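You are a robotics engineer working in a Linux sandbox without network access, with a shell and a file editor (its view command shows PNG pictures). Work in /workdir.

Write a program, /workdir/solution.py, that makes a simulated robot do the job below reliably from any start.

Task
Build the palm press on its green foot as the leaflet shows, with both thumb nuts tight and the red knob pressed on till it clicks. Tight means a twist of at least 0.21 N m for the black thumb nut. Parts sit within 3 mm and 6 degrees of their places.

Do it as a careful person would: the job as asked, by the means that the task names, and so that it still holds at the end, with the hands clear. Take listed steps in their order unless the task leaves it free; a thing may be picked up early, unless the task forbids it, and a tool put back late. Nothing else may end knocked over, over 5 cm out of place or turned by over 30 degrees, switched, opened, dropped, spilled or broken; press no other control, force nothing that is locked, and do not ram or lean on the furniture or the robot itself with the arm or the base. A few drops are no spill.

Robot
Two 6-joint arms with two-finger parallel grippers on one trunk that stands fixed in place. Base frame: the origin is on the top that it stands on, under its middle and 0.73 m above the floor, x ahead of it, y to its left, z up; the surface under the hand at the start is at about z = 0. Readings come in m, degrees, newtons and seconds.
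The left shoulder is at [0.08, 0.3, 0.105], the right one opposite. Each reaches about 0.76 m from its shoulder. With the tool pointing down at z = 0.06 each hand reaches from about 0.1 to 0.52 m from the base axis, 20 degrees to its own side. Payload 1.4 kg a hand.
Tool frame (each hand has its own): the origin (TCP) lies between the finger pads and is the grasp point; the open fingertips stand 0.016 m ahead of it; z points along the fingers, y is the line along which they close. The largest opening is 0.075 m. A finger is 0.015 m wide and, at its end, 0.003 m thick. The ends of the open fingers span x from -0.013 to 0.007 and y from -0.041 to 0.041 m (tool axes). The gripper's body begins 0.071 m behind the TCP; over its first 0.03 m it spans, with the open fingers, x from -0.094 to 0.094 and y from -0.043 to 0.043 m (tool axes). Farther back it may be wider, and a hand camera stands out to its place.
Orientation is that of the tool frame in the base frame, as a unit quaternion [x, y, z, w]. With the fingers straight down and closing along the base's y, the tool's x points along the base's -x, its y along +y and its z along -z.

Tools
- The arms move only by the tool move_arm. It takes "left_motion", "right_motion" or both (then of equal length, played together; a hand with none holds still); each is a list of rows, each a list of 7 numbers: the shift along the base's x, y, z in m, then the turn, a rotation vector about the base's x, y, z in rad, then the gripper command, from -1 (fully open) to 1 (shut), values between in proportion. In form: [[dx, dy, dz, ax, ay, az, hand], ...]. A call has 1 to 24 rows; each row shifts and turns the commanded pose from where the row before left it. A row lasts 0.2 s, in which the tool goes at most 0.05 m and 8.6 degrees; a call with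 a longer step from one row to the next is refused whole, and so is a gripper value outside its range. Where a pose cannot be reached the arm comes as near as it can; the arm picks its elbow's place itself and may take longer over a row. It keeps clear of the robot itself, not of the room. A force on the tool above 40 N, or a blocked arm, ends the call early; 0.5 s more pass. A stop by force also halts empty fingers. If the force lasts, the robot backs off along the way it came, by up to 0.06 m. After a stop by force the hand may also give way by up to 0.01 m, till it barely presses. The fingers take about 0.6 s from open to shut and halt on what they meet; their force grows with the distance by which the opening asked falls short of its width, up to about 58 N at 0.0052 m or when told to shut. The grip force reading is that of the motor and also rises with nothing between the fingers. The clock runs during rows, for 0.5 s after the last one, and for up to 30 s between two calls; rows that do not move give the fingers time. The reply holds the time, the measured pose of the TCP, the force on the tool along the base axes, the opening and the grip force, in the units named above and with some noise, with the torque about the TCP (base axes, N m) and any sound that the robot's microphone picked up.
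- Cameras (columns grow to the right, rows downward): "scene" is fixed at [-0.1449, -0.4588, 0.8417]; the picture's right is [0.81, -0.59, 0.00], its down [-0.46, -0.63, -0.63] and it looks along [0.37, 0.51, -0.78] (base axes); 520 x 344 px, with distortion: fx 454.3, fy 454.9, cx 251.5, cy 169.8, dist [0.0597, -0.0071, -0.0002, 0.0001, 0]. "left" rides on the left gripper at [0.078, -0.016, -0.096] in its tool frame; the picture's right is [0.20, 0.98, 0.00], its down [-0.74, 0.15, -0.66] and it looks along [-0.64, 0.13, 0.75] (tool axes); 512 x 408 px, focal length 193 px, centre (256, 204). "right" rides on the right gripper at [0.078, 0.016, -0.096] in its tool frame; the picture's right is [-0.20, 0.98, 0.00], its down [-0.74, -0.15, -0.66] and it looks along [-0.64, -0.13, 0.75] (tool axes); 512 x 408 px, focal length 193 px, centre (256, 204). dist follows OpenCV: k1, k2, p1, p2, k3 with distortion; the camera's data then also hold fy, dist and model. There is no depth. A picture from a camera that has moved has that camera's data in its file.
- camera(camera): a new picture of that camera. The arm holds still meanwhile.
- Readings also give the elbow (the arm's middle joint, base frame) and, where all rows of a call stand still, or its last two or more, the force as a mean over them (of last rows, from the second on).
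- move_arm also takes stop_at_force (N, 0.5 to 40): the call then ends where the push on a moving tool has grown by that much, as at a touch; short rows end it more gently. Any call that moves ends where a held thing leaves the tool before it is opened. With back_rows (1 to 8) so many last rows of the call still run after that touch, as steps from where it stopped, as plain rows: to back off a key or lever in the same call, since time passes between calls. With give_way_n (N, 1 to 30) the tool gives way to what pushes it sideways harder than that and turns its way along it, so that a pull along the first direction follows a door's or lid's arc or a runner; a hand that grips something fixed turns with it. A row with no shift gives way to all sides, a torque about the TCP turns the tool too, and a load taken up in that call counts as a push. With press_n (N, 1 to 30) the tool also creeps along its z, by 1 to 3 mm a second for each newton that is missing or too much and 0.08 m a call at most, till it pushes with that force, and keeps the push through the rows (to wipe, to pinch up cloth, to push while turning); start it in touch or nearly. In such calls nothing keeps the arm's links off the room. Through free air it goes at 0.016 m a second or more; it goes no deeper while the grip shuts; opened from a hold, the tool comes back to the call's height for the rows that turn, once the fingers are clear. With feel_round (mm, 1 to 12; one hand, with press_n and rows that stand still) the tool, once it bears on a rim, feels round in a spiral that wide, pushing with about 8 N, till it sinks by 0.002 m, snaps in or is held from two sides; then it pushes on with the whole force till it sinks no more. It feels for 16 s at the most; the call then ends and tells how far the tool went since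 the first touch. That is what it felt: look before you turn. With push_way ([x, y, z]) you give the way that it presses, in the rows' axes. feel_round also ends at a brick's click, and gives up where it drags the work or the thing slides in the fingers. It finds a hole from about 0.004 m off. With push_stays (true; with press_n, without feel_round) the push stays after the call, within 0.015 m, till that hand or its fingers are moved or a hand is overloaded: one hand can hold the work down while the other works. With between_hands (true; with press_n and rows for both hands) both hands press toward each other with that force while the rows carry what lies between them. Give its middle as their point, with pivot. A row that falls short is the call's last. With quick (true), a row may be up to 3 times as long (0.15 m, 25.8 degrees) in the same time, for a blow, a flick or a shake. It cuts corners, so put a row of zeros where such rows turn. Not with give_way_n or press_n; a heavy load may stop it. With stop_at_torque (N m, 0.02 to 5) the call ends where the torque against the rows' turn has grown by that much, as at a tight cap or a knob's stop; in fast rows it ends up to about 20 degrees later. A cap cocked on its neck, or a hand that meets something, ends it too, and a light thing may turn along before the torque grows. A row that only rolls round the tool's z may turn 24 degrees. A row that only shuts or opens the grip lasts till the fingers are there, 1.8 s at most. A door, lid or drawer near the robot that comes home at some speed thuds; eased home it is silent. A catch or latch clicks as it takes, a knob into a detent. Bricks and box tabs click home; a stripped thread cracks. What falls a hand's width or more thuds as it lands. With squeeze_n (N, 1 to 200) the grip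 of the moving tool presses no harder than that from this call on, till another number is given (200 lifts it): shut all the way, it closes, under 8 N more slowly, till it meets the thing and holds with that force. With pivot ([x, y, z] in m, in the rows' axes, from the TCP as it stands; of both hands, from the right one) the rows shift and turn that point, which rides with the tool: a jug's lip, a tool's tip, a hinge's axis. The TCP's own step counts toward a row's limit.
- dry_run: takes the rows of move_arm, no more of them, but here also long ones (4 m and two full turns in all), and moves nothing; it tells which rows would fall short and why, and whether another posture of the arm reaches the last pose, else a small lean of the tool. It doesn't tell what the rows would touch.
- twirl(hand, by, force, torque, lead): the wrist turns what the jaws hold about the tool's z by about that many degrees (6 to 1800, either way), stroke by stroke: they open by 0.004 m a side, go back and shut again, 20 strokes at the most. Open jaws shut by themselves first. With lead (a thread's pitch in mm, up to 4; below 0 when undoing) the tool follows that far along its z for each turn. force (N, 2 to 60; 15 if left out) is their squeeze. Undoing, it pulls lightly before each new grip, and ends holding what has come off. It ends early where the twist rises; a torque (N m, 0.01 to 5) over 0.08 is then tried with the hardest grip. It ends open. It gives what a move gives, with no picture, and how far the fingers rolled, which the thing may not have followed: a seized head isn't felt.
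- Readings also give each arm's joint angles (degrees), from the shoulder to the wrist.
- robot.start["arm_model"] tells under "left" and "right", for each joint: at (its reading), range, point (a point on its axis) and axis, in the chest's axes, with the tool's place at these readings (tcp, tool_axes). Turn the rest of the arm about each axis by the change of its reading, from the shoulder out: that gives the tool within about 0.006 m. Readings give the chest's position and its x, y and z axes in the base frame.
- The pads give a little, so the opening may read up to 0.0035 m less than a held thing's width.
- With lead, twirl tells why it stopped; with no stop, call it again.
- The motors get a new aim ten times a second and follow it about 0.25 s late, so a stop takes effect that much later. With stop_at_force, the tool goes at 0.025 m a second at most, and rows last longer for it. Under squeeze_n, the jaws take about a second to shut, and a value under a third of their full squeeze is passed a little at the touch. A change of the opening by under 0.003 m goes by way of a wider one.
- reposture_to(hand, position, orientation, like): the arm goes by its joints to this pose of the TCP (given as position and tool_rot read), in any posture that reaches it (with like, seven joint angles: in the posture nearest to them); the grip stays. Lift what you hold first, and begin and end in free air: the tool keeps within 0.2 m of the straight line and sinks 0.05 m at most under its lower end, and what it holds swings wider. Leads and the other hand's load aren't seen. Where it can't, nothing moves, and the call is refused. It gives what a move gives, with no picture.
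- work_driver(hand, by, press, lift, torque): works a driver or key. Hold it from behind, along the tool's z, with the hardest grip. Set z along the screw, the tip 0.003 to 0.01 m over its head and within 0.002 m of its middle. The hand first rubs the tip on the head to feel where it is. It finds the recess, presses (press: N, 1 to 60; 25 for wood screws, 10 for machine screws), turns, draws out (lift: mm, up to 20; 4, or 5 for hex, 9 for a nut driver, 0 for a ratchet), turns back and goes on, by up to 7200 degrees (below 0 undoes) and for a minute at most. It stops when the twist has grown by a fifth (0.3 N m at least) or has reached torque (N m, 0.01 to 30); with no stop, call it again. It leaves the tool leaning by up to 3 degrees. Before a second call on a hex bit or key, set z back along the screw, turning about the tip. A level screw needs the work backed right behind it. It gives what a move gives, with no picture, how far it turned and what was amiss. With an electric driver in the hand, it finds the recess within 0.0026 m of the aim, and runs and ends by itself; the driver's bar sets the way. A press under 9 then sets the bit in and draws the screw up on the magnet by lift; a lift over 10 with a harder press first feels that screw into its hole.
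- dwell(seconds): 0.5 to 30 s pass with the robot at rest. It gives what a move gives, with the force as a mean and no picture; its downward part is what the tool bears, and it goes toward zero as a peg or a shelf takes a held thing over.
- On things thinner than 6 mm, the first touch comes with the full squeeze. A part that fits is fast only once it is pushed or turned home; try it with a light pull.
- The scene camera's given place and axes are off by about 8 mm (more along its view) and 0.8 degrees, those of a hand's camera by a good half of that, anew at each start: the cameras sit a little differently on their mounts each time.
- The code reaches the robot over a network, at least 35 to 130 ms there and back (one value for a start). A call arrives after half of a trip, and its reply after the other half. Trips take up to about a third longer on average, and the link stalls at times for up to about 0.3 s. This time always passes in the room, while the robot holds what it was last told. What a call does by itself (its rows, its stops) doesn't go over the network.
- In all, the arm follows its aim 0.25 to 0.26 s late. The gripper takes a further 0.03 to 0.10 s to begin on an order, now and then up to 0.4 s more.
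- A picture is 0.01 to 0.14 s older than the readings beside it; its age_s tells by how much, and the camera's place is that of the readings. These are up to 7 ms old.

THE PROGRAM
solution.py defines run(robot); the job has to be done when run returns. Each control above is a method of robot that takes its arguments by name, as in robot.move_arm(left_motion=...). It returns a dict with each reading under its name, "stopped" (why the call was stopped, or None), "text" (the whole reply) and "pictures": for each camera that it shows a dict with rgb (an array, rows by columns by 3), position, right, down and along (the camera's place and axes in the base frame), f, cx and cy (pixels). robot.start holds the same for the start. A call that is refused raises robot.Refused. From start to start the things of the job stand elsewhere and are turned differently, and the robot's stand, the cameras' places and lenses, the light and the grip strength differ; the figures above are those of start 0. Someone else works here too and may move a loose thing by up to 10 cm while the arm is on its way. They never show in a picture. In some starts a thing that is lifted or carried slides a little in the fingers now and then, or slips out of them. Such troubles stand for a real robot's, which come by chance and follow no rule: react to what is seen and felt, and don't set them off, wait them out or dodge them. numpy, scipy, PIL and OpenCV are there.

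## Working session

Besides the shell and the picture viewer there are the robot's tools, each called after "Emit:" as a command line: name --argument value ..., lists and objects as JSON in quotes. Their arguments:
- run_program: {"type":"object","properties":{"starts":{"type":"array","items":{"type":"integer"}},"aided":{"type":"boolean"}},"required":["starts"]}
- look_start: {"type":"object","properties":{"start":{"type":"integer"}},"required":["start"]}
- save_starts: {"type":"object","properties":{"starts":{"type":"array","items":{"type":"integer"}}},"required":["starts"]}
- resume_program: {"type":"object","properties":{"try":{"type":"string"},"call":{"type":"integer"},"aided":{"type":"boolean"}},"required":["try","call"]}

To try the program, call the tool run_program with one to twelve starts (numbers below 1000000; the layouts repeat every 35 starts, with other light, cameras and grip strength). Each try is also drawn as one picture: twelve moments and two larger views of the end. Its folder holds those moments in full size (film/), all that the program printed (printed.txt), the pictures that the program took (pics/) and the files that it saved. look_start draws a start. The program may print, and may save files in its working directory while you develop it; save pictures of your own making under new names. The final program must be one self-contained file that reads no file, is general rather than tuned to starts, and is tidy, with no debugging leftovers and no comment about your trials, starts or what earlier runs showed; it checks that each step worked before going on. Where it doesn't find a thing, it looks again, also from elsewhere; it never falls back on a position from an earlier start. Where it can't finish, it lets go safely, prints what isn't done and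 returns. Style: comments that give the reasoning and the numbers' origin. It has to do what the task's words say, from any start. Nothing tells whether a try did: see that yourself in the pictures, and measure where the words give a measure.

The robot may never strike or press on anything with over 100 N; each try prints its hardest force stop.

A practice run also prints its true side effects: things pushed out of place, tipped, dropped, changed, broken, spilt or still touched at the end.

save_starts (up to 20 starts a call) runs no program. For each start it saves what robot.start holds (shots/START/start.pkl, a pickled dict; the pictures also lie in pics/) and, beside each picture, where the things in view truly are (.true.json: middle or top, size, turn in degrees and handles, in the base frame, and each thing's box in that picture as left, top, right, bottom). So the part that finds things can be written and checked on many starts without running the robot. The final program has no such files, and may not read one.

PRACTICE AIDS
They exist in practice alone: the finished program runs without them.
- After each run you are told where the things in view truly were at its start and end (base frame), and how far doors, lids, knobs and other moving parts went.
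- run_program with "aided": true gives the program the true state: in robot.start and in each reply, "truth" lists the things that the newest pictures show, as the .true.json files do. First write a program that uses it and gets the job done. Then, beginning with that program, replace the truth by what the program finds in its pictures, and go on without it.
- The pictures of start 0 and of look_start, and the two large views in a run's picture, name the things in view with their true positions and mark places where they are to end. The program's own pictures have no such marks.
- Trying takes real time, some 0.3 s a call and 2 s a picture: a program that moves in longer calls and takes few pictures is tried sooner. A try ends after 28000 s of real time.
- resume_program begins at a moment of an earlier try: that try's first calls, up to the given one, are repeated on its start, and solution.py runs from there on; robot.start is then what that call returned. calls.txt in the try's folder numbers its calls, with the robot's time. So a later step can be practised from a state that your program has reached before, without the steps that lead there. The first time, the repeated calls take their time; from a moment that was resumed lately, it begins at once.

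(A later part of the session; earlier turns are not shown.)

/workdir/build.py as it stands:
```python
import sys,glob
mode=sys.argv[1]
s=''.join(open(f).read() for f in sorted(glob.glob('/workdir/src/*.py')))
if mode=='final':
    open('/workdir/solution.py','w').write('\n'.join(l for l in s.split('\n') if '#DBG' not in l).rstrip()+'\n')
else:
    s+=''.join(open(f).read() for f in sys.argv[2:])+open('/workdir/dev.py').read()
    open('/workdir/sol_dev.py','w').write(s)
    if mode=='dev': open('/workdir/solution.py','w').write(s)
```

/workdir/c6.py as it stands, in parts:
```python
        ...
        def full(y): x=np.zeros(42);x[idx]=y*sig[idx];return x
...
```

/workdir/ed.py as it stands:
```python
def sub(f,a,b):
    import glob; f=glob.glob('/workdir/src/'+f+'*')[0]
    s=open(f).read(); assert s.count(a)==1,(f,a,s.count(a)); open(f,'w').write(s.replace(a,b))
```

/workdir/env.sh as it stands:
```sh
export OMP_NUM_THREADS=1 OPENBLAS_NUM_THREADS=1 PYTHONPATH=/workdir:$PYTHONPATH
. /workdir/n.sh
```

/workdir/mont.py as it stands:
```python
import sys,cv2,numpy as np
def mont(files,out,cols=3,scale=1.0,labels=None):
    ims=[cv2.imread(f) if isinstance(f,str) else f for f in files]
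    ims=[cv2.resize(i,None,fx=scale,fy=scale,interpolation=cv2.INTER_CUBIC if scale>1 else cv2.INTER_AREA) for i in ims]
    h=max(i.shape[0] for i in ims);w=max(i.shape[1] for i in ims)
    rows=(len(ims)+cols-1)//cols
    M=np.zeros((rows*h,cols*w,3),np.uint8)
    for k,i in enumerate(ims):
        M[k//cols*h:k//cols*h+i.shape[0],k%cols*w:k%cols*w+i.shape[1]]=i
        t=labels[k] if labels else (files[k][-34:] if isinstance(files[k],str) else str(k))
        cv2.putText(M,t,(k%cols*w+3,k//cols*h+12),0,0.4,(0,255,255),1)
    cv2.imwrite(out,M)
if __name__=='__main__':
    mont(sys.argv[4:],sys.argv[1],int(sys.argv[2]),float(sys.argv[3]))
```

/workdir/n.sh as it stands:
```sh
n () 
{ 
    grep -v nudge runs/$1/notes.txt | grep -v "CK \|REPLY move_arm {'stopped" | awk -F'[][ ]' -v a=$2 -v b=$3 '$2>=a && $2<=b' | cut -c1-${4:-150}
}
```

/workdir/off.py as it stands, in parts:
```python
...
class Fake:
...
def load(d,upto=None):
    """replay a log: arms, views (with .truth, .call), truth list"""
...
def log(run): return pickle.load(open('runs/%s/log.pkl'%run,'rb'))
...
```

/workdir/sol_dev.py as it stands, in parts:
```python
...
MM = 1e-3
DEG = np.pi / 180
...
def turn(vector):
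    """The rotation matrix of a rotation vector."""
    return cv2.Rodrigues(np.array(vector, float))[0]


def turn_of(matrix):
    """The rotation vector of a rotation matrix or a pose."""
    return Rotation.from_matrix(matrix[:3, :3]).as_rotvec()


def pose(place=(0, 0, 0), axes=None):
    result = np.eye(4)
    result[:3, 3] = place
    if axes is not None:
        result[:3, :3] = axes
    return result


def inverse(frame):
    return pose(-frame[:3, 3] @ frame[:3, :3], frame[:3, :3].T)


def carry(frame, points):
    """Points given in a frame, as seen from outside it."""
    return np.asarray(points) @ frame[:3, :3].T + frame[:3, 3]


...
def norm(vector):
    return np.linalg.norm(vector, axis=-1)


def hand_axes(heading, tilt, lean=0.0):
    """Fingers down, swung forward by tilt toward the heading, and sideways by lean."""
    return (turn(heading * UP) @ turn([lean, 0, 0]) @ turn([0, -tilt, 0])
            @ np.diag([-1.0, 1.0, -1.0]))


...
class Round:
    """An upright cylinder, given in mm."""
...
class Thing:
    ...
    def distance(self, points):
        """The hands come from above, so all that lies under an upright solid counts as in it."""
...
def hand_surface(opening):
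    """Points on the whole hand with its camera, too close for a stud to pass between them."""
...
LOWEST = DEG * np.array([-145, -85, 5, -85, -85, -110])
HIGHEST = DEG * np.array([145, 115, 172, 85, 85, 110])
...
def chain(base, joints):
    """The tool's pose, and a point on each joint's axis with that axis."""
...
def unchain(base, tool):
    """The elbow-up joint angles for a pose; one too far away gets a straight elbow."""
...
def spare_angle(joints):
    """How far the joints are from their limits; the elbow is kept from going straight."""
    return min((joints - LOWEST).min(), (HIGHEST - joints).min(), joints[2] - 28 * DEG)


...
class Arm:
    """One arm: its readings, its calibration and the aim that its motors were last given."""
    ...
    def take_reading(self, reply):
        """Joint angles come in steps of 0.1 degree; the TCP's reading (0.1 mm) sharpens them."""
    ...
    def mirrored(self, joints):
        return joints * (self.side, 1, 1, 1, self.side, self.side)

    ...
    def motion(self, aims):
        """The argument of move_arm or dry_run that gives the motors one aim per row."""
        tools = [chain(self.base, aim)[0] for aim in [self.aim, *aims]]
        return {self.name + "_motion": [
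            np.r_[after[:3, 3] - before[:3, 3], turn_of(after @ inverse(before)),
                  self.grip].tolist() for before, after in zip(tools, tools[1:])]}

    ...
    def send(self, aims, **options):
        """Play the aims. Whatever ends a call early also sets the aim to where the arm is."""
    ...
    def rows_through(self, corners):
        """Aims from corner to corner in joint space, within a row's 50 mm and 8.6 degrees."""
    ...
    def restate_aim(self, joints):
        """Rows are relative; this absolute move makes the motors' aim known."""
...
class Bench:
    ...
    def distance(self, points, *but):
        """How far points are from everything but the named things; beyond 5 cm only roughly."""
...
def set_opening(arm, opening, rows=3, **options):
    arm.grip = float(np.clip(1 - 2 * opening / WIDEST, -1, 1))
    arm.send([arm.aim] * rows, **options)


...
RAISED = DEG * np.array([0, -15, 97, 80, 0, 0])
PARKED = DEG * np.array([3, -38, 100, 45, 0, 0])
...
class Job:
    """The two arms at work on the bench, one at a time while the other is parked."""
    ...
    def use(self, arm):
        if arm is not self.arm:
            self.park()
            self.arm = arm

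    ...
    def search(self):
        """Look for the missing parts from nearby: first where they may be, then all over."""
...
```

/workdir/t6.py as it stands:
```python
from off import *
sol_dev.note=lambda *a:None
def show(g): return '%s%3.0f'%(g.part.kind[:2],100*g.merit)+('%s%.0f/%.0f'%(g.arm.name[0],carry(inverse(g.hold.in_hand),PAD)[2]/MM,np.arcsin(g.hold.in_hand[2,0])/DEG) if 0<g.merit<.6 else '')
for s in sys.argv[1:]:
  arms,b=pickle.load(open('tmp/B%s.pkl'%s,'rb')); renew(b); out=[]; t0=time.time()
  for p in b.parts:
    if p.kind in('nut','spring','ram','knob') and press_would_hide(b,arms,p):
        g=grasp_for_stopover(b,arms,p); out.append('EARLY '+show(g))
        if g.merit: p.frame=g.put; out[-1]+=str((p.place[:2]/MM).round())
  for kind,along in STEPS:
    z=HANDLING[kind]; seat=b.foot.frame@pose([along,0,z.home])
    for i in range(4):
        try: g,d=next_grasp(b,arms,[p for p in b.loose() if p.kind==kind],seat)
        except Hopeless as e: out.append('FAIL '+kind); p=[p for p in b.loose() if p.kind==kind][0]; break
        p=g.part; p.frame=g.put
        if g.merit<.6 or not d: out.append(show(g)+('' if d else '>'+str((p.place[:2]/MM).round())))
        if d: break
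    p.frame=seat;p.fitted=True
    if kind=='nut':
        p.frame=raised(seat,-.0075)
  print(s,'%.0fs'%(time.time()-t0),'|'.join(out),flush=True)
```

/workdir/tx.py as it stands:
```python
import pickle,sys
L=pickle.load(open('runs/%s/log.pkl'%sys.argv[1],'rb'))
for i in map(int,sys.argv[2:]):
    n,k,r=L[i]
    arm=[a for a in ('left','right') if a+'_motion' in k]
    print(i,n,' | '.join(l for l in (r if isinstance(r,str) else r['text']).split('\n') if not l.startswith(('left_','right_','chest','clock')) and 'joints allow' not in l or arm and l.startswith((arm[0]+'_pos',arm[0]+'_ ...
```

```bash
cd /workdir && . ./env.sh && n 034_start108 165 260 150 | grep -v "nudge\|travel\|homed\|PRINT"| head -24; for d in runs/034*; do echo -n "$d: "; grep "tap " $d/notes.txt | awk '{k=$4; if($5==0){if(NR>1)printf "%s%d ",p,m+1} p=substr(k,1,2); m=$5} END{print p m+1}'; done
```

```text
[165 254s] hover [ 1.812  0.135 12.071] [-0.881 -1.605  0.203]
[166 255s] tap die 8 1.614 [0.3, -1.2, 0.4]
[166 255s] TROUBLE the die does not go in
[173 270s] held die [ 0.2 -0.  -0.7 -0.  -0.1 -0. ] 0.453 []
[179 277s] measure die [-1.6 -0.7 -0.2] 0.450 []
[179 277s] grasp die 0.559 left [ 0.  0. 23.] 20.000 True
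[187 292s] measure die [ 0.1  2.7 -0.1] 0.445 []
[190 296s] gripped die 24.900 51.200
[192 298s] held die [ 0.3  0.2 -0.5 -0.   0.2  0. ] 0.430 []
[195 303s] held die [-0.4  0.1 -0.1  0.  -0.1  0. ] 0.456 []
[197 305s] held die [-0.1  0.   0.3 -0.   0.1  0. ] 0.475 []
[197 305s] receiver [-0.879  0.5    0.586]
[204 314s] hover [ 1.142 -0.589 11.428] [-0.203  0.43   0.262]
[205 316s] tap die 0 5.864 [-1.1, 1.4, -0.9]
[206 317s] home die 0 -0.762 [4.2, -1.5, 0.4]
[210 321s] measure die [-0.6  0.9 -0.1] 0.474 []
[210 321s] grasp sleeve 0.872 right [ 0.  0. 50.] -20.000 True
[218 332s] measure sleeve [ 0.5 -0.3  0.1] 0.480 []
[223 340s] gripped sleeve 20.700 50.900
[225 341s] held sleeve [-0.5  0.  -0.   0.1  0.1 -0. ] 0.557 []
[228 345s] held sleeve [-0.2  0.1  0.2  0.1 -0.1  0. ] 0.503 []
[230 347s] held sleeve [-0.1  0.   0.   0.   0.  -0. ] 0.493 []
[230 347s] receiver [ 0.102 -0.064  0.085]
[236 354s] hover [ -0.021   0.04  109.698] [ 0.446  0.033 -0.046]
runs/034_start108: di9 di1 sl1 sl1 br3 nu1 nu2 sp4 ra1 kn6
runs/034_start110: di1 sl1 sl1 br1 nu2 nu1 sp1 ra1 kn3
runs/034_start114: di1 sl1 sl1 br1 nu1 nu1 sp1 ra1 kn4
runs/034_start82: di2 sl1 sl1 br1 nu4 nu2 sp1 ra1 kn9
runs/034_start83: di2 sl1 sl1 br1 nu2 nu1 sp1 ra1 kn1
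runs/034_start88: di2 sl1 sl1 br2 nu1
runs/034_start90: di1 sl1 sl1 br1 nu1 nu1 sp1 ra2 kn3
runs/034_start91: di9 sl1 sl1 br1 nu5 nu7 sp1 ra1 kn2
runs/034_start92: di1 sl1 sl1 br1 nu1 nu1 sp1 ra1 kn1
runs/034_start93: di1 sl1 sl2 br1 nu1 nu1 sp1 ra1 kn1
runs/034_start95: di3 sl1 sl1 br1 br1 nu1 nu1 sp1 ra1 kn1
runs/034_start97: di3 sl1 sl1 br1 nu1 nu1 sp2 ra1 kn1
```

```bash
cd /workdir && . ./env.sh && grep -l crack runs/034*/notes.txt; grep -h "REPLY" runs/034*/notes.txt | sed 's/^[^R]*//' | cut -c1-70 | sort | uniq -c | sort -rn | head; for d in runs/034*; do grep -B1 "CK done nut" $d/notes.txt | grep turned | sed 's/np.float64//g' | cut -c1-170; done
```

```text
     11 REPLY move_arm {'heard': 'snap'}
      1 REPLY move_arm {'stopped': 'stopped in row 8 (right hand): the held th
      1 REPLY move_arm {'stopped': 'stopped in row 15 (right hand): the held t
      1 REPLY move_arm {'stopped': 'stopped in row 12 (right hand): the held t
      1 REPLY move_arm {'stopped': 'stopped in row 1 (left hand): the held thi
[476 777s] turned 6.125 [0.22, 0.28, 0.44] 28.200 50.700 [-2.714 -1.182 -4.202]
[606 1041s] turned 6.125 [0.1, 0.05, 0.05, 0.03, 0.08, 0.05, 0.05, 0.07, 0.06, 0.13, 0.27, 0.33, 0.45] 28.800 50.700 [-0.     2.816 -3.245]
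[375 645s] turned 6.104 [0.06, 0.08, 0.08, 0.09, 0.06, 0.05, 0.07, 0.02, 0.05, 0.17, 0.23, 0.35, 0.45] 28.500 56.700 [ 0.219 -1.321 -2.029]
[488 878s] turned 6.104 [0.06, 0.07, 0.04, 0.01, 0.05, 0.05, 0.03, 0.08, 0.04, 0.14, 0.28, 0.47] 28.500 56.700 [-0.675 -1.82  -0.604]
[353 590s] turned 6.125 [0.06, 0.06, 0.05, 0.05, 0.04, 0.06, 0.05, 0.05, 0.08, 0.12, 0.25, 0.36, 0.48] 28.900 50.600 [ 0.998  0.763 -1.549]
[478 836s] turned 6.125 [0.03, 0.05, 0.03, 0.04, 0.09, 0.2, 0.28, 0.37, 0.52] 28.100 51.100 [ 1.088 -1.103 -0.549]
[366 608s] turned 6.125 [0.03, 0.1, 0.05, 0.04, 0.07, 0.09, 0.09, 0.01, 0.03, 0.12, 0.23, 0.38, 0.45] 28.100 58.700 [-0.412 -0.606 -1.964]
[520 892s] turned 0.667 [0.23, 0.36, 0.46] 28.200 59.000 [-0.962 -0.281 -0.615]
[393 732s] turned 6.146 [0.05, 0.05, 0.04, 0.05, 0.03, 0.05, 0.05, 0.02, 0.05, 0.08, 0.23, 0.26, 0.35, 0.5] 28.100 51.900 [1.253 1.798 0.087]
[518 998s] turned 6.104 [0.09, 0.06, 0.05, 0.07, 0.14, 0.27, 0.25, 0.42] 28.700 51.900 [ 0.775  0.173 -0.929]
[337 567s] turned 6.125 [0.28, 0.32, 0.46] 28.100 53.400 [ 0.197  0.383 -3.586]
[346 582s] turned 6.146 [0.03, 0.01, 0.03, 0.05, 0.06, 0.04, 0.01, 0.05, 0.07, 0.12, 0.18, 0.29, 0.35, 0.47] 28.100 52.400 [ 0.983  2.191 -4.255]
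[467 826s] turned 6.167 [0.02, 0.04, 0.07, 0.02, 0.08, 0.06, 0.02, 0.04, 0.09, 0.08, 0.2, 0.28, 0.29, 0.37, 0.52] 28.100 49.800 [ 0.949  2.496 -1.167]
[445 700s] turned 6.146 [0.05, 0.07, 0.06, 0.08, 0.03, 0.09, 0.06, 0.08, 0.07, 0.14, 0.23, 0.28, 0.39, 0.48] 28.200 49.200 [ 1.37  -0.717  2.205]
[612 998s] turned 6.104 [0.21, 0.3, 0.42] 28.200 49.700 [-2.681  2.227 -2.199]
[384 622s] turned 6.125 [0.18, 0.28, 0.44] 28.200 52.900 [-0.387 -1.106 -5.163]
[510 868s] turned 6.104 [0.05, 0.04, 0.04, 0.06, 0.09, 0.19, 0.26, 0.4] 28.800 52.800 [1.021 0.138 1.184]
[582 1128s] turned 6.104 [0.15, 0.32, 0.43] 28.600 53.900 [ 1.07   1.71  -1.383]
[696 1359s] turned 6.083 [0.23, 0.29, 0.41] 28.700 53.400 [ 0.462 -0.125  1.477]
[533 992s] turned 6.104 [0.03, 0.08, 0.07, 0.07, 0.07, 0.03, 0.09, 0.09, 0.13, 0.17, 0.24, 0.39, 0.46] 28.100 54.100 [-0.65  -3.499  0.489]
[661 1242s] turned 6.167 [0.07, 0.08, 0.06, 0.05, 0.03, 0.1, 0.17, 0.3, 0.37, 0.53] 28.900 54.000 [-0.514 -0.225  3.848]
[352 575s] turned 6.125 [0.07, 0.05, 0.05, 0.07, 0.08, 0.02, 0.05, 0.05, 0.07, 0.16, 0.24, 0.37, 0.46] 28.200 49.600 [-0.578 -0.644  0.732]
[478 820s] turned 6.125 [0.05, 0.05, 0.05, 0.06, 0.08, 0.22, 0.26, 0.33, 0.46] 28.500 49.800 [-1.464 -0.314  0.305]
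```

```bash
cd /workdir && . ./env.sh && cat t11.py | head -40; ls e*.py; python3 tx.py 034_start95 232 238 | cut -c1-700; n 034_start82 480 505 200 | grep -v "nudge\|PRINT" | head
```

```text
from off import *
free,edge=pickle.load(open('tmp/dry.pkl','rb'))
def surf(corners,sp=8*MM):
    for axis in range(3):
        a,b=np.moveaxis(corners,axis,0); n=int(norm(b-a).max()/sp)+2; corners=np.linspace(a,b,n,axis=axis)
    o=np.ones(corners.shape[:3],bool); o[1:-1,1:-1,1:-1]=False; return corners[o]
H=np.vstack([surf(p) for p in hand_pieces(0.044)+[box_corners((70, 102), (-38, 6), (-127, -90)),box_corners((-15, 70), (-22, 22), (-122, -105))]])
base=np.array([.06,.3,.105])
def seg(P,a,b):
    t=np.clip((P-a)@(b-a)/((b-a)@(b-a)),0,1); return norm(P-a-t[:,None]*(b-a))
opts=chain(base*(1,-1,1),PARKED*(-1,1,1,1,-1,-1))[1]
def feats(T):
    P=carry(T,H); q=unchain(base,T); pts=chain(base,q)[1]
    def cyl(P,c,h): return np.hypot(norm(P[:,:2]-c),np.maximum(P[:,2]-h,0)).min()
    fore=np.linspace(pts[2],pts[3],20); wr=np.linspace(pts[3],pts[4],6); up=np.linspace(pts[1],pts[2],20)
    return [cyl(P,(0,0),1),cyl(P,(0,0),.03),cyl(P,(.06,.3),.11),cyl(P,(.06,.3),.02),cyl(P,(.06,-.3),.11),cyl(P,(.06,-.3),.02),
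      seg(P,pts[1],pts[2]).min(),seg(P,opts[1],opts[2]).min(),cyl(fore,(0,0),1),cyl(wr,(0,0),1),cyl(up,(0,0),1),
      seg(np.vstack([P,wr]),opts[2],opts[3]).min(),seg(wr,pts[1],pts[2]).min()]
names='mast mastlow own ownlow oth othlow ownup othup fore wrist up othfore wrup'.split()
B=np.array([feats(e[0]) for e in edge])/MM; L=np.array([feats(e[2]) for e in edge])/MM; F=np.array([feats(t) for t in free])/MM
pickle.dump((B,L,F),open('tmp/keep.pkl','wb'))
print(len(B),len(F))
for i,n in enumerate(names): print(n,np.percentile(F[:,i],[0,.3,1,3,10]).round())
for w in (1,3,10):
  th=np.percentile(F,.3,axis=0)
  def cost(th): return w*(~(B<th).any(1)).mean()+(F<th).any(1).mean()
  for it in range(4):
    for i in range(len(th)):
        c=[(cost(np.r_[th[:i],v,th[i+1:]]),v) for v in range(0,140,2)]; th[i]=min(c)[1]
  print(w,dict(zip(names,th)),'missed',(~(B<th).any(1)).mean(),'lost',(F<th).any(1).mean())
e1.py
e10.py
e11.py
e2.py
e3.py
e4.py
e5.py
e6.py
e7.py
e8.py
e9.py
ed.py
232 dry_run left hand would fall short: row 12, 15, 16, 17, 18 (row 12: the arm would meet the robot's body; short by 0.016 m and 3.0 degrees; no clear posture reaches the last pose from here; it does with the tool turned by [28.0, -5.0, -10.0] degrees about the base axes)
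238 dry_run left hand would fall short: row 14, 15, 16 (row 14: the arm would meet the robot's body; short by 0.007 m and 0.0 degrees; no clear posture reaches the last pose from here; it does with the tool turned by [9.0, 12.0, 0.0] degrees about the base axes)
[482 829s] turned 5.000 [0.11, 0.06] 28.400 14.000 [0.619 2.447 5.688]
[488 843s] turned 5.417 [0.04, 0.05] 28.600 12.600 [0.476 2.098 6.776]
[489 844s] TROUBLE left arm: out of reach
[492 848s] stroke left 29 5.000
[494 850s] travel left [0.287 0.006 0.151] safety 1.000 27 0 False
```

```bash
cd /workdir && . ./env.sh && python3 tx.py 034_start82 489 | cut -c1-600; cat > e12.py <<'EOF'

import re, pickle
def run(robot):
    job=Job(robot); rng=np.random.default_rng(0); out=[]
    for arm in job.arms:
        arm.send(arm.rows_through([arm.joints + DEG * np.array([0, -10, 0, 3, 0, 0]), RAISED]))
        arm.restate_aim(arm.mirrored(PARKED)); set_opening(arm,0.04)
    for it in range(700):
        arm=job.arms[it%2]; tools=[]
        while len(tools)<12:
            if it%5==4: c=np.zeros(3); r=rng.uniform(.04,.13); b=rng.uniform(-120,120)*DEG
            else: c=np.array([.06,.3,0]); r=rng.uniform(.07,.17); b=rng.uniform(-130,130)*DEG
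            p=c+(r*np.cos(b),r*np.sin(b),rng.uniform(.01,.12))
            bear=np.arctan2(*(p-arm.base)[1::-1])
            T=pose(p,hand_axes(bear+rng.uniform(-180,180)*DEG,rng.uniform(-40,60)*DEG))
            if spare_angle(unchain(arm.base,T))>0: tools.append(T)
        aims=[]
        for T in tools: aims+=[np.clip(unchain(arm.base,pose(arm.base*(1,1,0)+(.25,-.15*arm.side,.15),T[:3,:3])),LOWEST,HIGHEST),unchain(arm.base,T)]
        try: text=robot.dry_run(**arm.motion(aims[:12]))['text'],robot.dry_run(**arm.motion(aims[12:]))['text']
        except robot.Refused as e: continue
        for k,t in enumerate(text):
            m=re.search(r'fall short: row ([\d, ]+)',t); bad={int(x) for x in m.group(1).split(',')} if m else set()
            for i in range(6): out.append((arm.name,tools[6*k+i],2*i+2 in bad,2*i+1 in bad))
    pickle.dump(out,open('guard.pkl','wb'))
EOF
python3 build.py dev e12.py
```

```text
489 move_arm left_position: [0.2872, 0.0216, 0.1385] | left_wrist_force: [0.9, 1.8, -3.8] | left_joint angles: [55.5, 25.0, 0.0, 70.5, 86.8, 85.7, -72.0] | left hand out of reach, approached as far as the arm can: row 1 (row 1: joint 4 at its end (1 is at the shoulder); short by 0.004 m and 1.0 degrees)
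```

Emit:
run_program --starts '[0]' --aided true

```text
start 0: the program ran to its end; ended at 100 s after 1005 calls; force stops 0; side effects: none; picture: runs/035_start0/film.png
truly, at the start (base frame, m): brass nest die middle [0.156, 0.156, 0.01], turned -42.0 degrees; spacer sleeve middle [0.441, -0.005, 0.038], turned -143.0 degrees; spacer sleeve middle [0.249, 0.192, 0.038], turned -174.0 degrees; green press bridge middle [0.394, -0.103, 0.012], turned 0.0 degrees; return spring middle [0.222, -0.008, 0.008], turned 86.0 degrees; steel ram middle [0.297, -0.194, 0.051], turned -107.0 degrees; black thumb nut middle [0.371, 0.051, 0.008], turned -83.0 degrees; black thumb nut middle [0.175, -0.104, 0.008], turned 48.0 degrees; red palm knob middle [0.247, -0.309, 0.016], turned 94.0 degrees; big plunger middle [0.387, 0.283, 0.016], turned -60.0 degrees; short steel spring coils middle [0.387, 0.327, 0.016], slid to 0.0 (shut 0.0, open 0.007); big plunger middle [0.349, 0.283, 0.016], turned -130.0 degrees; ram holder middle [0.38, -0.255, 0.019], turned -90.0 degrees; short steel spring middle [0.387, 0.327, 0.009], turned 90.0 degrees; short steel spring coils middle [0.349, 0.327, 0.016], slid to 0.0 (shut 0.0, open 0.007); short steel spring middle [0.349, 0.327, 0.009], turned 90.0 degrees
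truly, at the end (base frame, m): brass nest die middle [0.156, 0.156, 0.01], turned -42.0 degrees; spacer sleeve middle [0.441, -0.005, 0.038], turned -143.0 degrees; spacer sleeve middle [0.249, 0.192, 0.038], turned -174.0 degrees; green press bridge middle [0.394, -0.103, 0.012], turned 0.0 degrees; return spring middle [0.222, -0.008, 0.008], turned 86.0 degrees; black thumb nut middle [0.371, 0.051, 0.008], turned -83.0 degrees; red palm knob middle [0.247, -0.309, 0.016], turned 94.0 degrees; big plunger middle [0.311, 0.283, 0.016], turned 160.0 degrees; short steel spring coils middle [0.311, 0.327, 0.016], slid to 0.0 (shut 0.0, open 0.007); big plunger middle [0.349, 0.283, 0.016], turned -130.0 degrees; short steel spring coils middle [0.349, 0.327, 0.016], slid to 0.0 (shut 0.0, open 0.007); big plunger middle [0.273, 0.283, 0.016], turned 90.0 degrees; big plunger middle [0.387, 0.283, 0.016], turned -60.0 degrees; short steel spring coils middle [0.387, 0.327, 0.016], slid to 0.0 (shut 0.0, open 0.007); short steel spring middle [0.311, 0.327, 0.009], turned 90.0 degrees; short steel spring middle [0.349, 0.327, 0.009], turned 90.0 degrees
truly, parts that move: short steel spring coils slides from 0 (shut) to 7 (open) mm: 0 at the start, 0 to 0 on the way, 0 at the end
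```

```bash
cd /workdir && . ./env.sh && python3 build.py x && cat > t52.py <<'EOF'
from off import *
import matplotlib; matplotlib.use('Agg'); import matplotlib.pyplot as plt
EOF
python3 t52.py 2>&1 | tail -1; cat > t52.py <<'EOF'
from off import *
D=pickle.load(open('runs/035_start0/guard.pkl','rb')); print(len(D),np.mean([d[2] for d in D]),np.mean([d[3] for d in D]))
ims=[]
for arm in ('left','right'):
  for lo,hi in((.01,.04),(.04,.07),(.07,.095),(.095,.12)):
    im=np.full((330,300,3),255,np.uint8)
    f=lambda x,y:(int(150-(y-.3)*850),int(170-(x-.06)*850))
    cv2.circle(im,f(.06,.3),int(.078*850),(0,0,0)); cv2.circle(im,f(.06,.22),int(.028*850),(0,0,0))
    for n,T,bad,b0 in D:
        if n==arm and lo<T[2,3]<hi and not b0: cv2.circle(im,f(*T[:2,3]),2,(0,0,255) if bad else (0,180,0),-1)
    ims.append(im)
cv2.imwrite('tmp/g.png',np.vstack([np.hstack(ims[:4]),np.hstack(ims[4:])]))
EOF
python3 t52.py 2>&1 | tail
```

```text
ModuleNotFoundError: No module named 'matplotlib'
2904 0.6890495867768595 0.5241046831955923
```

View /workdir/tmp/g.png

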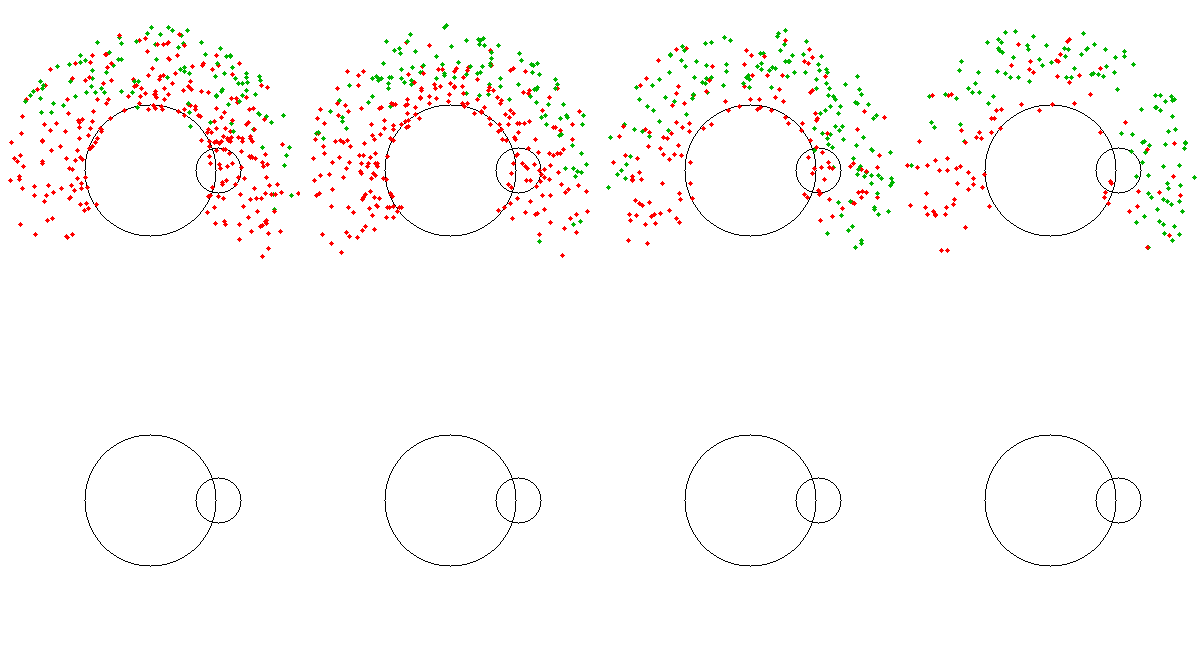

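```bash
cd /workdir && . ./env.sh && cat > t52.py <<'EOF'
from off import *
D=pickle.load(open('runs/035_start0/guard.pkl','rb'))
free,edge=pickle.load(open('tmp/dry.pkl','rb'))
T=[d[1] for d in D if not d[2]]+list(free); print(len(T),len(edge))
H=hand_surface(0.04); P=np.vstack([carry(t,H) for t in T if min(norm(t[:2,3]-(.06,.3)),norm(t[:2,3]-(.06,-.3)))<.2]); P[:,1]=abs(P[:,1]); P[:,1]=.3-abs(P[:,1]-.3)
ims=[]
for lo in np.arange(0,.18,.015):
    im=np.full((300,200,3),255,np.uint8)
    f=lambda x,y:(np.int32(10-(y-.3)*1000),np.int32(170-(x-.06)*1000))
    Q=P[(P[:,2]>lo)&(P[:,2]<lo+.015)]; u,v=f(Q[:,0],Q[:,1]); k=(u<200)&(v>=0)&(v<300); im[v[k],u[k]]=(0,160,0)
    cv2.circle(im,f(.06,.3),78 if lo<.1 else 56,(0,0,0)); cv2.circle(im,f(.06,.22),28,(0,0,0)); cv2.circle(im,f(.127,.219),11,(255,0,0)); cv2.putText(im,'%d'%(lo*1000),(5,170),0,.5,(0,0,255))
    ims.append(im)
cv2.imwrite('tmp/g.png',np.vstack([np.hstack(ims[:6]),np.hstack(ims[6:])]))
EOF
python3 t52.py 2>&1 | tail
```

```text
13179 1067
```

View /workdir/tmp/g.png

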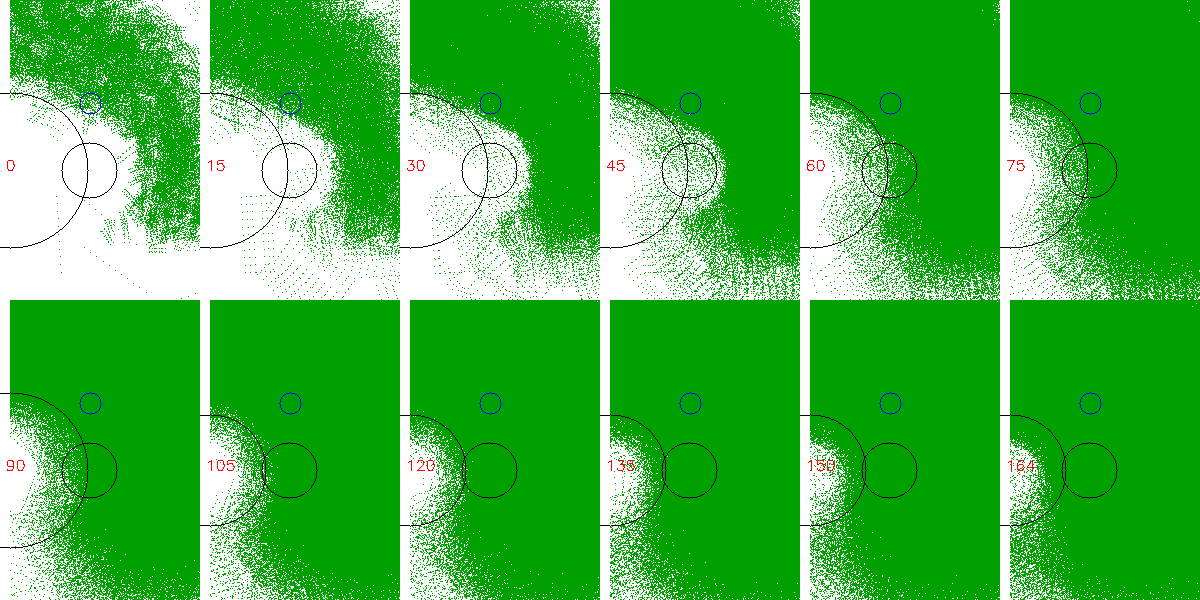

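```bash
cd /workdir && . ./env.sh && cat > t53.py <<'EOF'
import re,glob,sys
for d in sorted(glob.glob('runs/%s*'%sys.argv[1])):
    z=[]
    for l in open(d+'/notes.txt'):
        if ' stroke ' in l: head=l.split('stroke')[1].strip()
        if ' turned ' in l: z.append(float(re.findall(r'\[([^\]]*)\]',l)[-1].split()[-1]))
        if ('CK done nut' in l or 'TROUBLE' in l) and z: print(d[-3:],head[:-4],' '.join('%.0f'%v for v in z)); z=[]
EOF
python3 t53.py 034
```

```text
108 left 30 5 -1 -0 -1 -3 -3 -4 -4 -5 -5 -4 -4
108 left 31 0 1 1 -2 -2 -2 -3 -4 -3 -3 -3
110 left 31 0 -1 -1 -1 -2 -2 -2 -2 -2 -2 -2
110 left 31 0 0 -0 -1 -2 -1 -1 -1 -1 -1 -1
114 left 31 0 -0 -0 -2 -1 -1 -1 -1 -2 -0 -2
114 left 32 0 -0 -0 -1 -1 -1 -1 -0 -1 0 -1
t82 right 31 0 1 -0 -3 -2 -3 -2 -1 -3 -3 -2
t82 left 21 5 1 1 1 2 1 2 2 3 4 4 5 6 7
t82 left 29 5 1 -1
t83 left 31 0 -4 -1 -2 -2 -1 -1 -1 -1 -1 0
t83 left 32 0 1 0 -1 -1 -1 -1 -1 -1 -1 -1
t88 left 30 5 0 1 -0 -1 -2 -2 -2 -3 -3 -2 -4
t90 left 28 5 2 2 -1 -1 -2 -2 -3 -3 -4 -4 -4
t90 left 31 0 0 1 -0 -1 -0 -1 -1 -1 -1 -1
t91 right 31 0 1 2 0 1 1 1 0 0 1 2
t91 right 30 5 -1 1 -0 0 -0 -1 -2 -2 -1 -1 -2
t92 left 30 5 -1 2 -2 -3 -4 -4 -4 -6 -6 -5 -5
t92 left 32 0 1 2 1 1 1 0 -0 -0 1 1
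t93 right 33 0 1 -1 -0 -0 -1 -0 -1 -1 -1 -1
t93 right 33 0 3 -0 0 0 2 1 1 1 3 1
t95 left 31 0 1 1 -0 -0 -0 -0 -1 -1 -1 0
t95 left 32 0 2 2 1 1 2 1 2 3 4 4
t97 left 31 0 2 1 0 -1 -1 -1 -1 -1 0 1
t97 left 32 0 1 0 0 1 0 0 0 0 2 0
```

```bash
cd /workdir && . ./env.sh && sed -n 486,488p runs/034_start82/calls.txt | cut -c1-400; cat > t54.py <<'EOF'
from off import *
def seg(run):
    L=log(run); R=Fake(L[0][2]); arms={n:Arm(R,n) for n in ('left','right')}
    modes=[(9,9),(4,9),(9,3),(4,3),(4,4),(5,4),(3,3)]
    T={n:[chain(a.base,a.joints)[0] for m in modes] for n,a in arms.items()}; cnt={n:0 for n in arms}; hist={n:[] for n in arms}
    for i,(n,k,r) in enumerate(L):
        if isinstance(r,str): continue
        if n=='move_arm':
            for a in arms.values():
                if a.name+'_motion' in k:
                    a.take_reading(r)
                    for row in k[a.name+'_motion']:
                        cnt[a.name]+=1
                        T[a.name]=[pose(t[:3,3]+np.round(row[:3],m[0]),turn(np.round(row[3:6],m[1]))@t[:3,:3]) for t,m in zip(T[a.name],modes)]
                    hist[a.name].append([unchain(a.base,t)-a.joints for t in T[a.name]])
        elif n=='reposture_to':
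            a=arms[k['hand']]
            if cnt[a.name]>400:
                print(run,i,a.name,cnt[a.name]); h=np.mean(hist[a.name][-40:],0)/DEG
                for m,x in zip(modes,h): print('   ',m,x.round(2))
            T[a.name]=[pose(k['position'],Rotation.from_quat(k['orientation']).as_matrix())]*len(modes); cnt[a.name]=0
for r in sys.argv[1:]: seg(r)
EOF
python3 t54.py 034_start82 034_start92 2>&1 | tail -40
```

```text
486 837.8 s move_arm
487 840.6 s move_arm
488 843.1 s move_arm
034_start82 370 right 1505
    (9, 9) [ 0.11 -0.58 -0.27  0.43 -0.08 -0.47]
    (4, 9) [-0.11 -0.25 -0.05 -0.12 -0.08 -0.26]
    (9, 3) [-0.   -1.    0.06  0.09  0.13 -0.76]
    (4, 3) [-0.22 -0.67  0.28 -0.47  0.13 -0.54]
    (4, 4) [-0.08 -0.28 -0.02 -0.15 -0.15 -0.39]
    (5, 4) [ 0.13 -0.64 -0.2   0.39 -0.15 -0.6 ]
    (3, 3) [ 0.81 -2.03 -5.68  6.86  0.13 -1.57]
034_start82 492 left 957
    (9, 9) [ 0.04 -1.01  1.79 -1.46 -0.08  0.43]
    (4, 9) [-0.14 -0.53 -0.44  0.27 -0.08  0.62]
    (9, 3) [-0.32 -1.3   2.23 -1.86  0.68  0.2 ]
    (4, 3) [-0.51 -0.82  0.01 -0.12  0.68  0.38]
    (4, 4) [-0.15 -0.64 -0.29  0.14 -0.05  0.65]
    (5, 4) [-0.01 -1.15  1.94 -1.59 -0.05  0.5 ]
    (3, 3) [-2.04 -2.64 -7.16  8.82  0.7   1.92]
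034_start92 388 left 1453
    (9, 9) [-0.17 -0.49 -1.28  1.11 -0.25 -1.37]
    (4, 9) [-0.22 -0.49  0.18 -0.36 -0.25 -1.32]
    (9, 3) [-0.45 -0.95 -0.85  0.67  0.18 -2.93]
    (4, 3) [-0.5  -0.95  0.62 -0.8   0.18 -2.88]
    (4, 4) [-0.2  -0.43  0.13 -0.3  -0.27 -1.21]
    (5, 4) [-0.18 -0.44 -1.3   1.14 -0.27 -1.24]
    (3, 3) [ 0.9  -5.24 -3.64  7.65  0.18 -4.29]
034_start92 514 left 821
    (9, 9) [-0.29  0.19 -0.43  0.45  0.43 -0.44]
    (4, 9) [-0.29 -0.12  0.14  0.19  0.43 -0.44]
    (9, 3) [-0.37 -0.28 -0.12  0.13  0.62  0.22]
    (4, 3) [-0.37 -0.59  0.45 -0.14  0.62  0.22]
    (4, 4) [-0.3  -0.08  0.11  0.22  0.46 -0.46]
    (5, 4) [-0.3   0.19 -0.41  0.47  0.46 -0.47]
    (3, 3) [  1.5   -0.52 -12.49  12.67   0.68  -1.65]
```

```bash
cd /workdir && . ./env.sh && cat > /tmp/p3.py <<'EOF'
from ed import sub
sub('c_','''        """The argument of move_arm or dry_run that gives the motors one aim per row."""
        tools = [chain(self.base, aim)[0] for aim in [self.aim, *aims]]
        return {self.name + "_motion": [
            np.r_[after[:3, 3] - before[:3, 3], turn_of(after @ inverse(before)),
''','''        """The argument of move_arm or dry_run that gives the motors one aim per row.

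        The robot takes shifts to 0.1 mm; rounding the places first keeps that from adding up.
        """
        tools = [chain(self.base, aim)[0] for aim in [self.aim, *aims]]
        return {self.name + "_motion": [
            np.r_[after[:3, 3].round(4) - before[:3, 3].round(4), turn_of(after @ inverse(before)),
''')
sub('b_','Round(28, 33, 60, x=60, y=y) for y in (-220, 220)','Round(38, 33, 60, x=60, y=y) for y in (-222, 222)')
sub('g_','if ledges.distance(load + shift).min() > 8 * MM:','if ledges.distance(load + shift).min() > 0:')
sub('h_','(22, [50, 66], 18','(22, [50, 66, 76], 18')
EOF
python3 /tmp/p3.py && python3 build.py x; python3 t6.py 25 9 13 23; cat t33.py
```

```text
25 19s di 98>[ 165. -105.]|sl 55r76/50|nu 39l18/-40
9 12s di 37l23/-20|br 59l26/0>[330. 235.]
13 22s sp 58l29/-20
23 20s sl 97>[115. -75.]|br 29r13/10|ra 50r86/30
# Monte Carlo of planning for dropped parts
from off import *
sol_dev.note=lambda *a:None
def show(g): return '%s%.0f%s%.0f'%(g.part.kind[:2],100*g.merit,g.arm.name[0].upper(),np.arccos(np.clip(g.put[2,2],-1,1))/DEG)
for seed in range(int(sys.argv[1]),int(sys.argv[2]),int(sys.argv[3]) if len(sys.argv)>3 else 1):
    rng=np.random.default_rng(seed); s=rng.integers(35); arms,b=pickle.load(open('tmp/B%d.pkl'%s,'rb')); renew(b)
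    n=[0,1,2,4,5,6,7,8,0][seed%9]
    for kind,along in STEPS[:n+1]:
        seat=b.foot.frame@pose([along,0,HANDLING[kind].home]); p=[p for p in b.parts if p.kind==kind and not p.fitted][0]; p.frame=seat; p.fitted=True
    p.fitted=False; tilt=rng.choice(list(LOOKS[kind][1])[1:])
    while True:
        p.frame=p.resting([rng.uniform(.08,.45),b.foot.place[1]+rng.uniform(-.35,.25),0],turn(rng.uniform(0,7)*UP)@turn([tilt*DEG,0,0]))
        pts=lambda:np.c_[carry(p.frame,p.hull)[:,:2],np.full(len(p.hull),.012)]
        if b.distance(pts(),p).min()>.001: break
    rolled=''
    if tilt==90 and rng.random()<.6:
        f=p.frame; way=f[:3,0]*rng.choice([-1,1])
        for k in range(150):
            p.frame=pose(way*MM*k)@f
            if b.distance(pts(),p).min()<.001: rolled='rolled'; break
        else: p.frame=f
    out=[]; t0=time.time(); at=(p.middle[:2]/MM).round()
    for i in range(6):
        try: g,d=next_grasp(b,arms,[p],seat)
        except Hopeless: out.append('FAIL'); break
        out.append(show(g)); g.part.frame=g.put if d else settled(g.part,g.put)
        if d: break
    else: out.append('LOOP')
    print(seed,s,kind,tilt,rolled,at,'%.0fs'%(time.time()-t0),' '.join(out),flush=True)
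```

```bash
cd /workdir && . ./env.sh && cat > t55.py <<'EOF'
from off import *
for d in sorted(glob.glob('runs/0*')):
    try: t=open(d+'/notes.txt').read()
    except Exception: continue
    if 'left the tool' not in t or 'FORCED' in t: continue
    L=log(d[5:])
    for i,(n,k,r) in enumerate(L):
        if not isinstance(r,str) and 'left the tool' in str(r.get('stopped')):
            a='left' if 'left_motion' in k else 'right'; rows=np.array(k[a+'_motion']); j=int(r['stopped'].split('row ')[1].split()[0])
            nxt=[str(x[2].get('heard')) for x in L[i:i+3] if not isinstance(x[2],str)]
            print(d[5:],i,a,np.array(r[a+'_position']).round(3),'row',j,len(rows),(rows[max(j-2,0),:3]/.2).round(2),'w',r[a+'_gripper_width'],nxt)
EOF
python3 t55.py 2>&1 | tail -30
```

```text
014_start7 174 right [ 0.382 -0.311  0.17 ] row 8 19 [ 0.01  0.12 -0.  ] w 0.0 ['None', 'None', 'None']
014_start7 553 right [ 0.276 -0.036  0.252] row 1 3 [ 0.01 -0.01 -0.01] w 0.0 ['None', 'None', 'None']
019_start23 257 right [ 0.145 -0.441  0.193] row 8 24 [0.   0.   0.09] w 0.0 ['None', 'None', 'None']
019_start23 409 right [ 0.216 -0.33   0.138] row 6 16 [ 0. -0.  0.] w 0.0138 ['None', 'None', 'None']
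019_start23 420 right [ 0.226 -0.321  0.138] row 11 17 [ 0. -0.  0.] w 0.0122 ['None', 'None', 'None']
019_start23 533 right [ 0.21  -0.24   0.136] row 17 17 [ 0. -0.  0.] w 0.0147 ['None', 'None', 'None']
019_start27 314 left [0.27  0.126 0.139] row 6 15 [ 0. -0.  0.] w 0.0 ['None', 'None', 'None']
019_start27 324 left [0.264 0.126 0.136] row 4 15 [ 0. -0.  0.] w 0.0 ['None', 'None', 'None']
019_start5 456 left [0.238 0.087 0.134] row 3 15 [ 0.  0. -0.] w 0.0 ['None', 'None', 'None']
021_start14 250 left [ 0.234 -0.014  0.168] row 12 17 [0.05 0.08 0.02] w 0.0 ['thud', 'None', 'None']
021_start16 667 right [ 0.225 -0.189  0.049] row 1 3 [0. 0. 0.] w 0.0 ['None', 'None', 'None']
021_start23 258 right [ 0.219 -0.112  0.209] row 16 24 [-0.11  0.07  0.  ] w 0.0 ['thud', 'None', 'None']
021_start23 289 right [ 0.32  -0.331  0.171] row 9 21 [-0.09  0.06 -0.  ] w 0.0 ['thud', 'None', 'None']
021_start25 127 left [0.277 0.159 0.063] row 20 20 [-0.    0.   -0.09] w 0.0 ['thud', 'None', 'thud, thud, thud']
021_start6 207 right [ 0.276 -0.16   0.169] row 8 22 [ 0.02  0.05 -0.  ] w 0.0 ['None', 'None', 'None']
021_start7 108 right [ 0.291 -0.114  0.181] row 10 24 [-0.01  0.06  0.01] w 0.0 ['thud', 'None', 'None']
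021_start9 345 left [0.066 0.13  0.111] row 4 24 [ 0.   -0.    0.13] w 0.0 ['None', 'None', 'None']
030_start56 177 right [0.247 0.131 0.061] row 1 3 [0. 0. 0.] w 0.0 ['None', 'None', 'None']
031_start40 226 right [ 0.272 -0.005  0.17 ] row 5 11 [-0.03  0.05  0.  ] w 0.0 ['thud', 'None', 'None']
031_start40 601 left [0.16  0.002 0.206] row 11 18 [0.03 0.01 0.09] w 0.0 ['None', 'None', 'None']
031_start40 741 right [ 0.222 -0.161  0.126] row 5 9 [ 0.02  0.01 -0.12] w 0.0 ['thud', 'None', 'None']
031_start40 805 right [ 0.245 -0.044  0.163] row 17 24 [-0.01  0.06  0.12] w 0.0 ['None', 'None', 'None']
031_start44 269 left [0.069 0.134 0.108] row 4 24 [0.   0.   0.09] w 0.0 ['None', 'None', 'None']
031_start44 333 left [0.066 0.135 0.108] row 4 24 [0.   0.   0.09] w 0.0 ['None', 'None', 'None']
031_start56 130 right [0.259 0.096 0.074] row 8 24 [ 0.01 -0.04 -0.  ] w 0.0 ['None', 'None', 'None']
031_start57 278 right [0.167 0.09  0.081] row 8 19 [ 0.07 -0.01  0.04] w 0.0 ['None', 'None', 'None']
034_start83 197 left [ 0.187 -0.085  0.055] row 1 3 [0. 0. 0.] w 0.0 ['None', 'None', 'None']
034_start83 234 right [ 0.216 -0.008  0.177] row 12 23 [ 0.03  0.06 -0.  ] w 0.0 ['None', 'None', 'None']
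034_start88 359 right [0.238 0.139 0.154] row 15 19 [ 0.04 -0.03  0.03] w 0.0 ['thud', 'None', 'None']
034_start93 740 right [ 0.288 -0.393  0.17 ] row 8 19 [-0.01  0.03  0.07] w 0.0 ['None', 'None', 'None']
```

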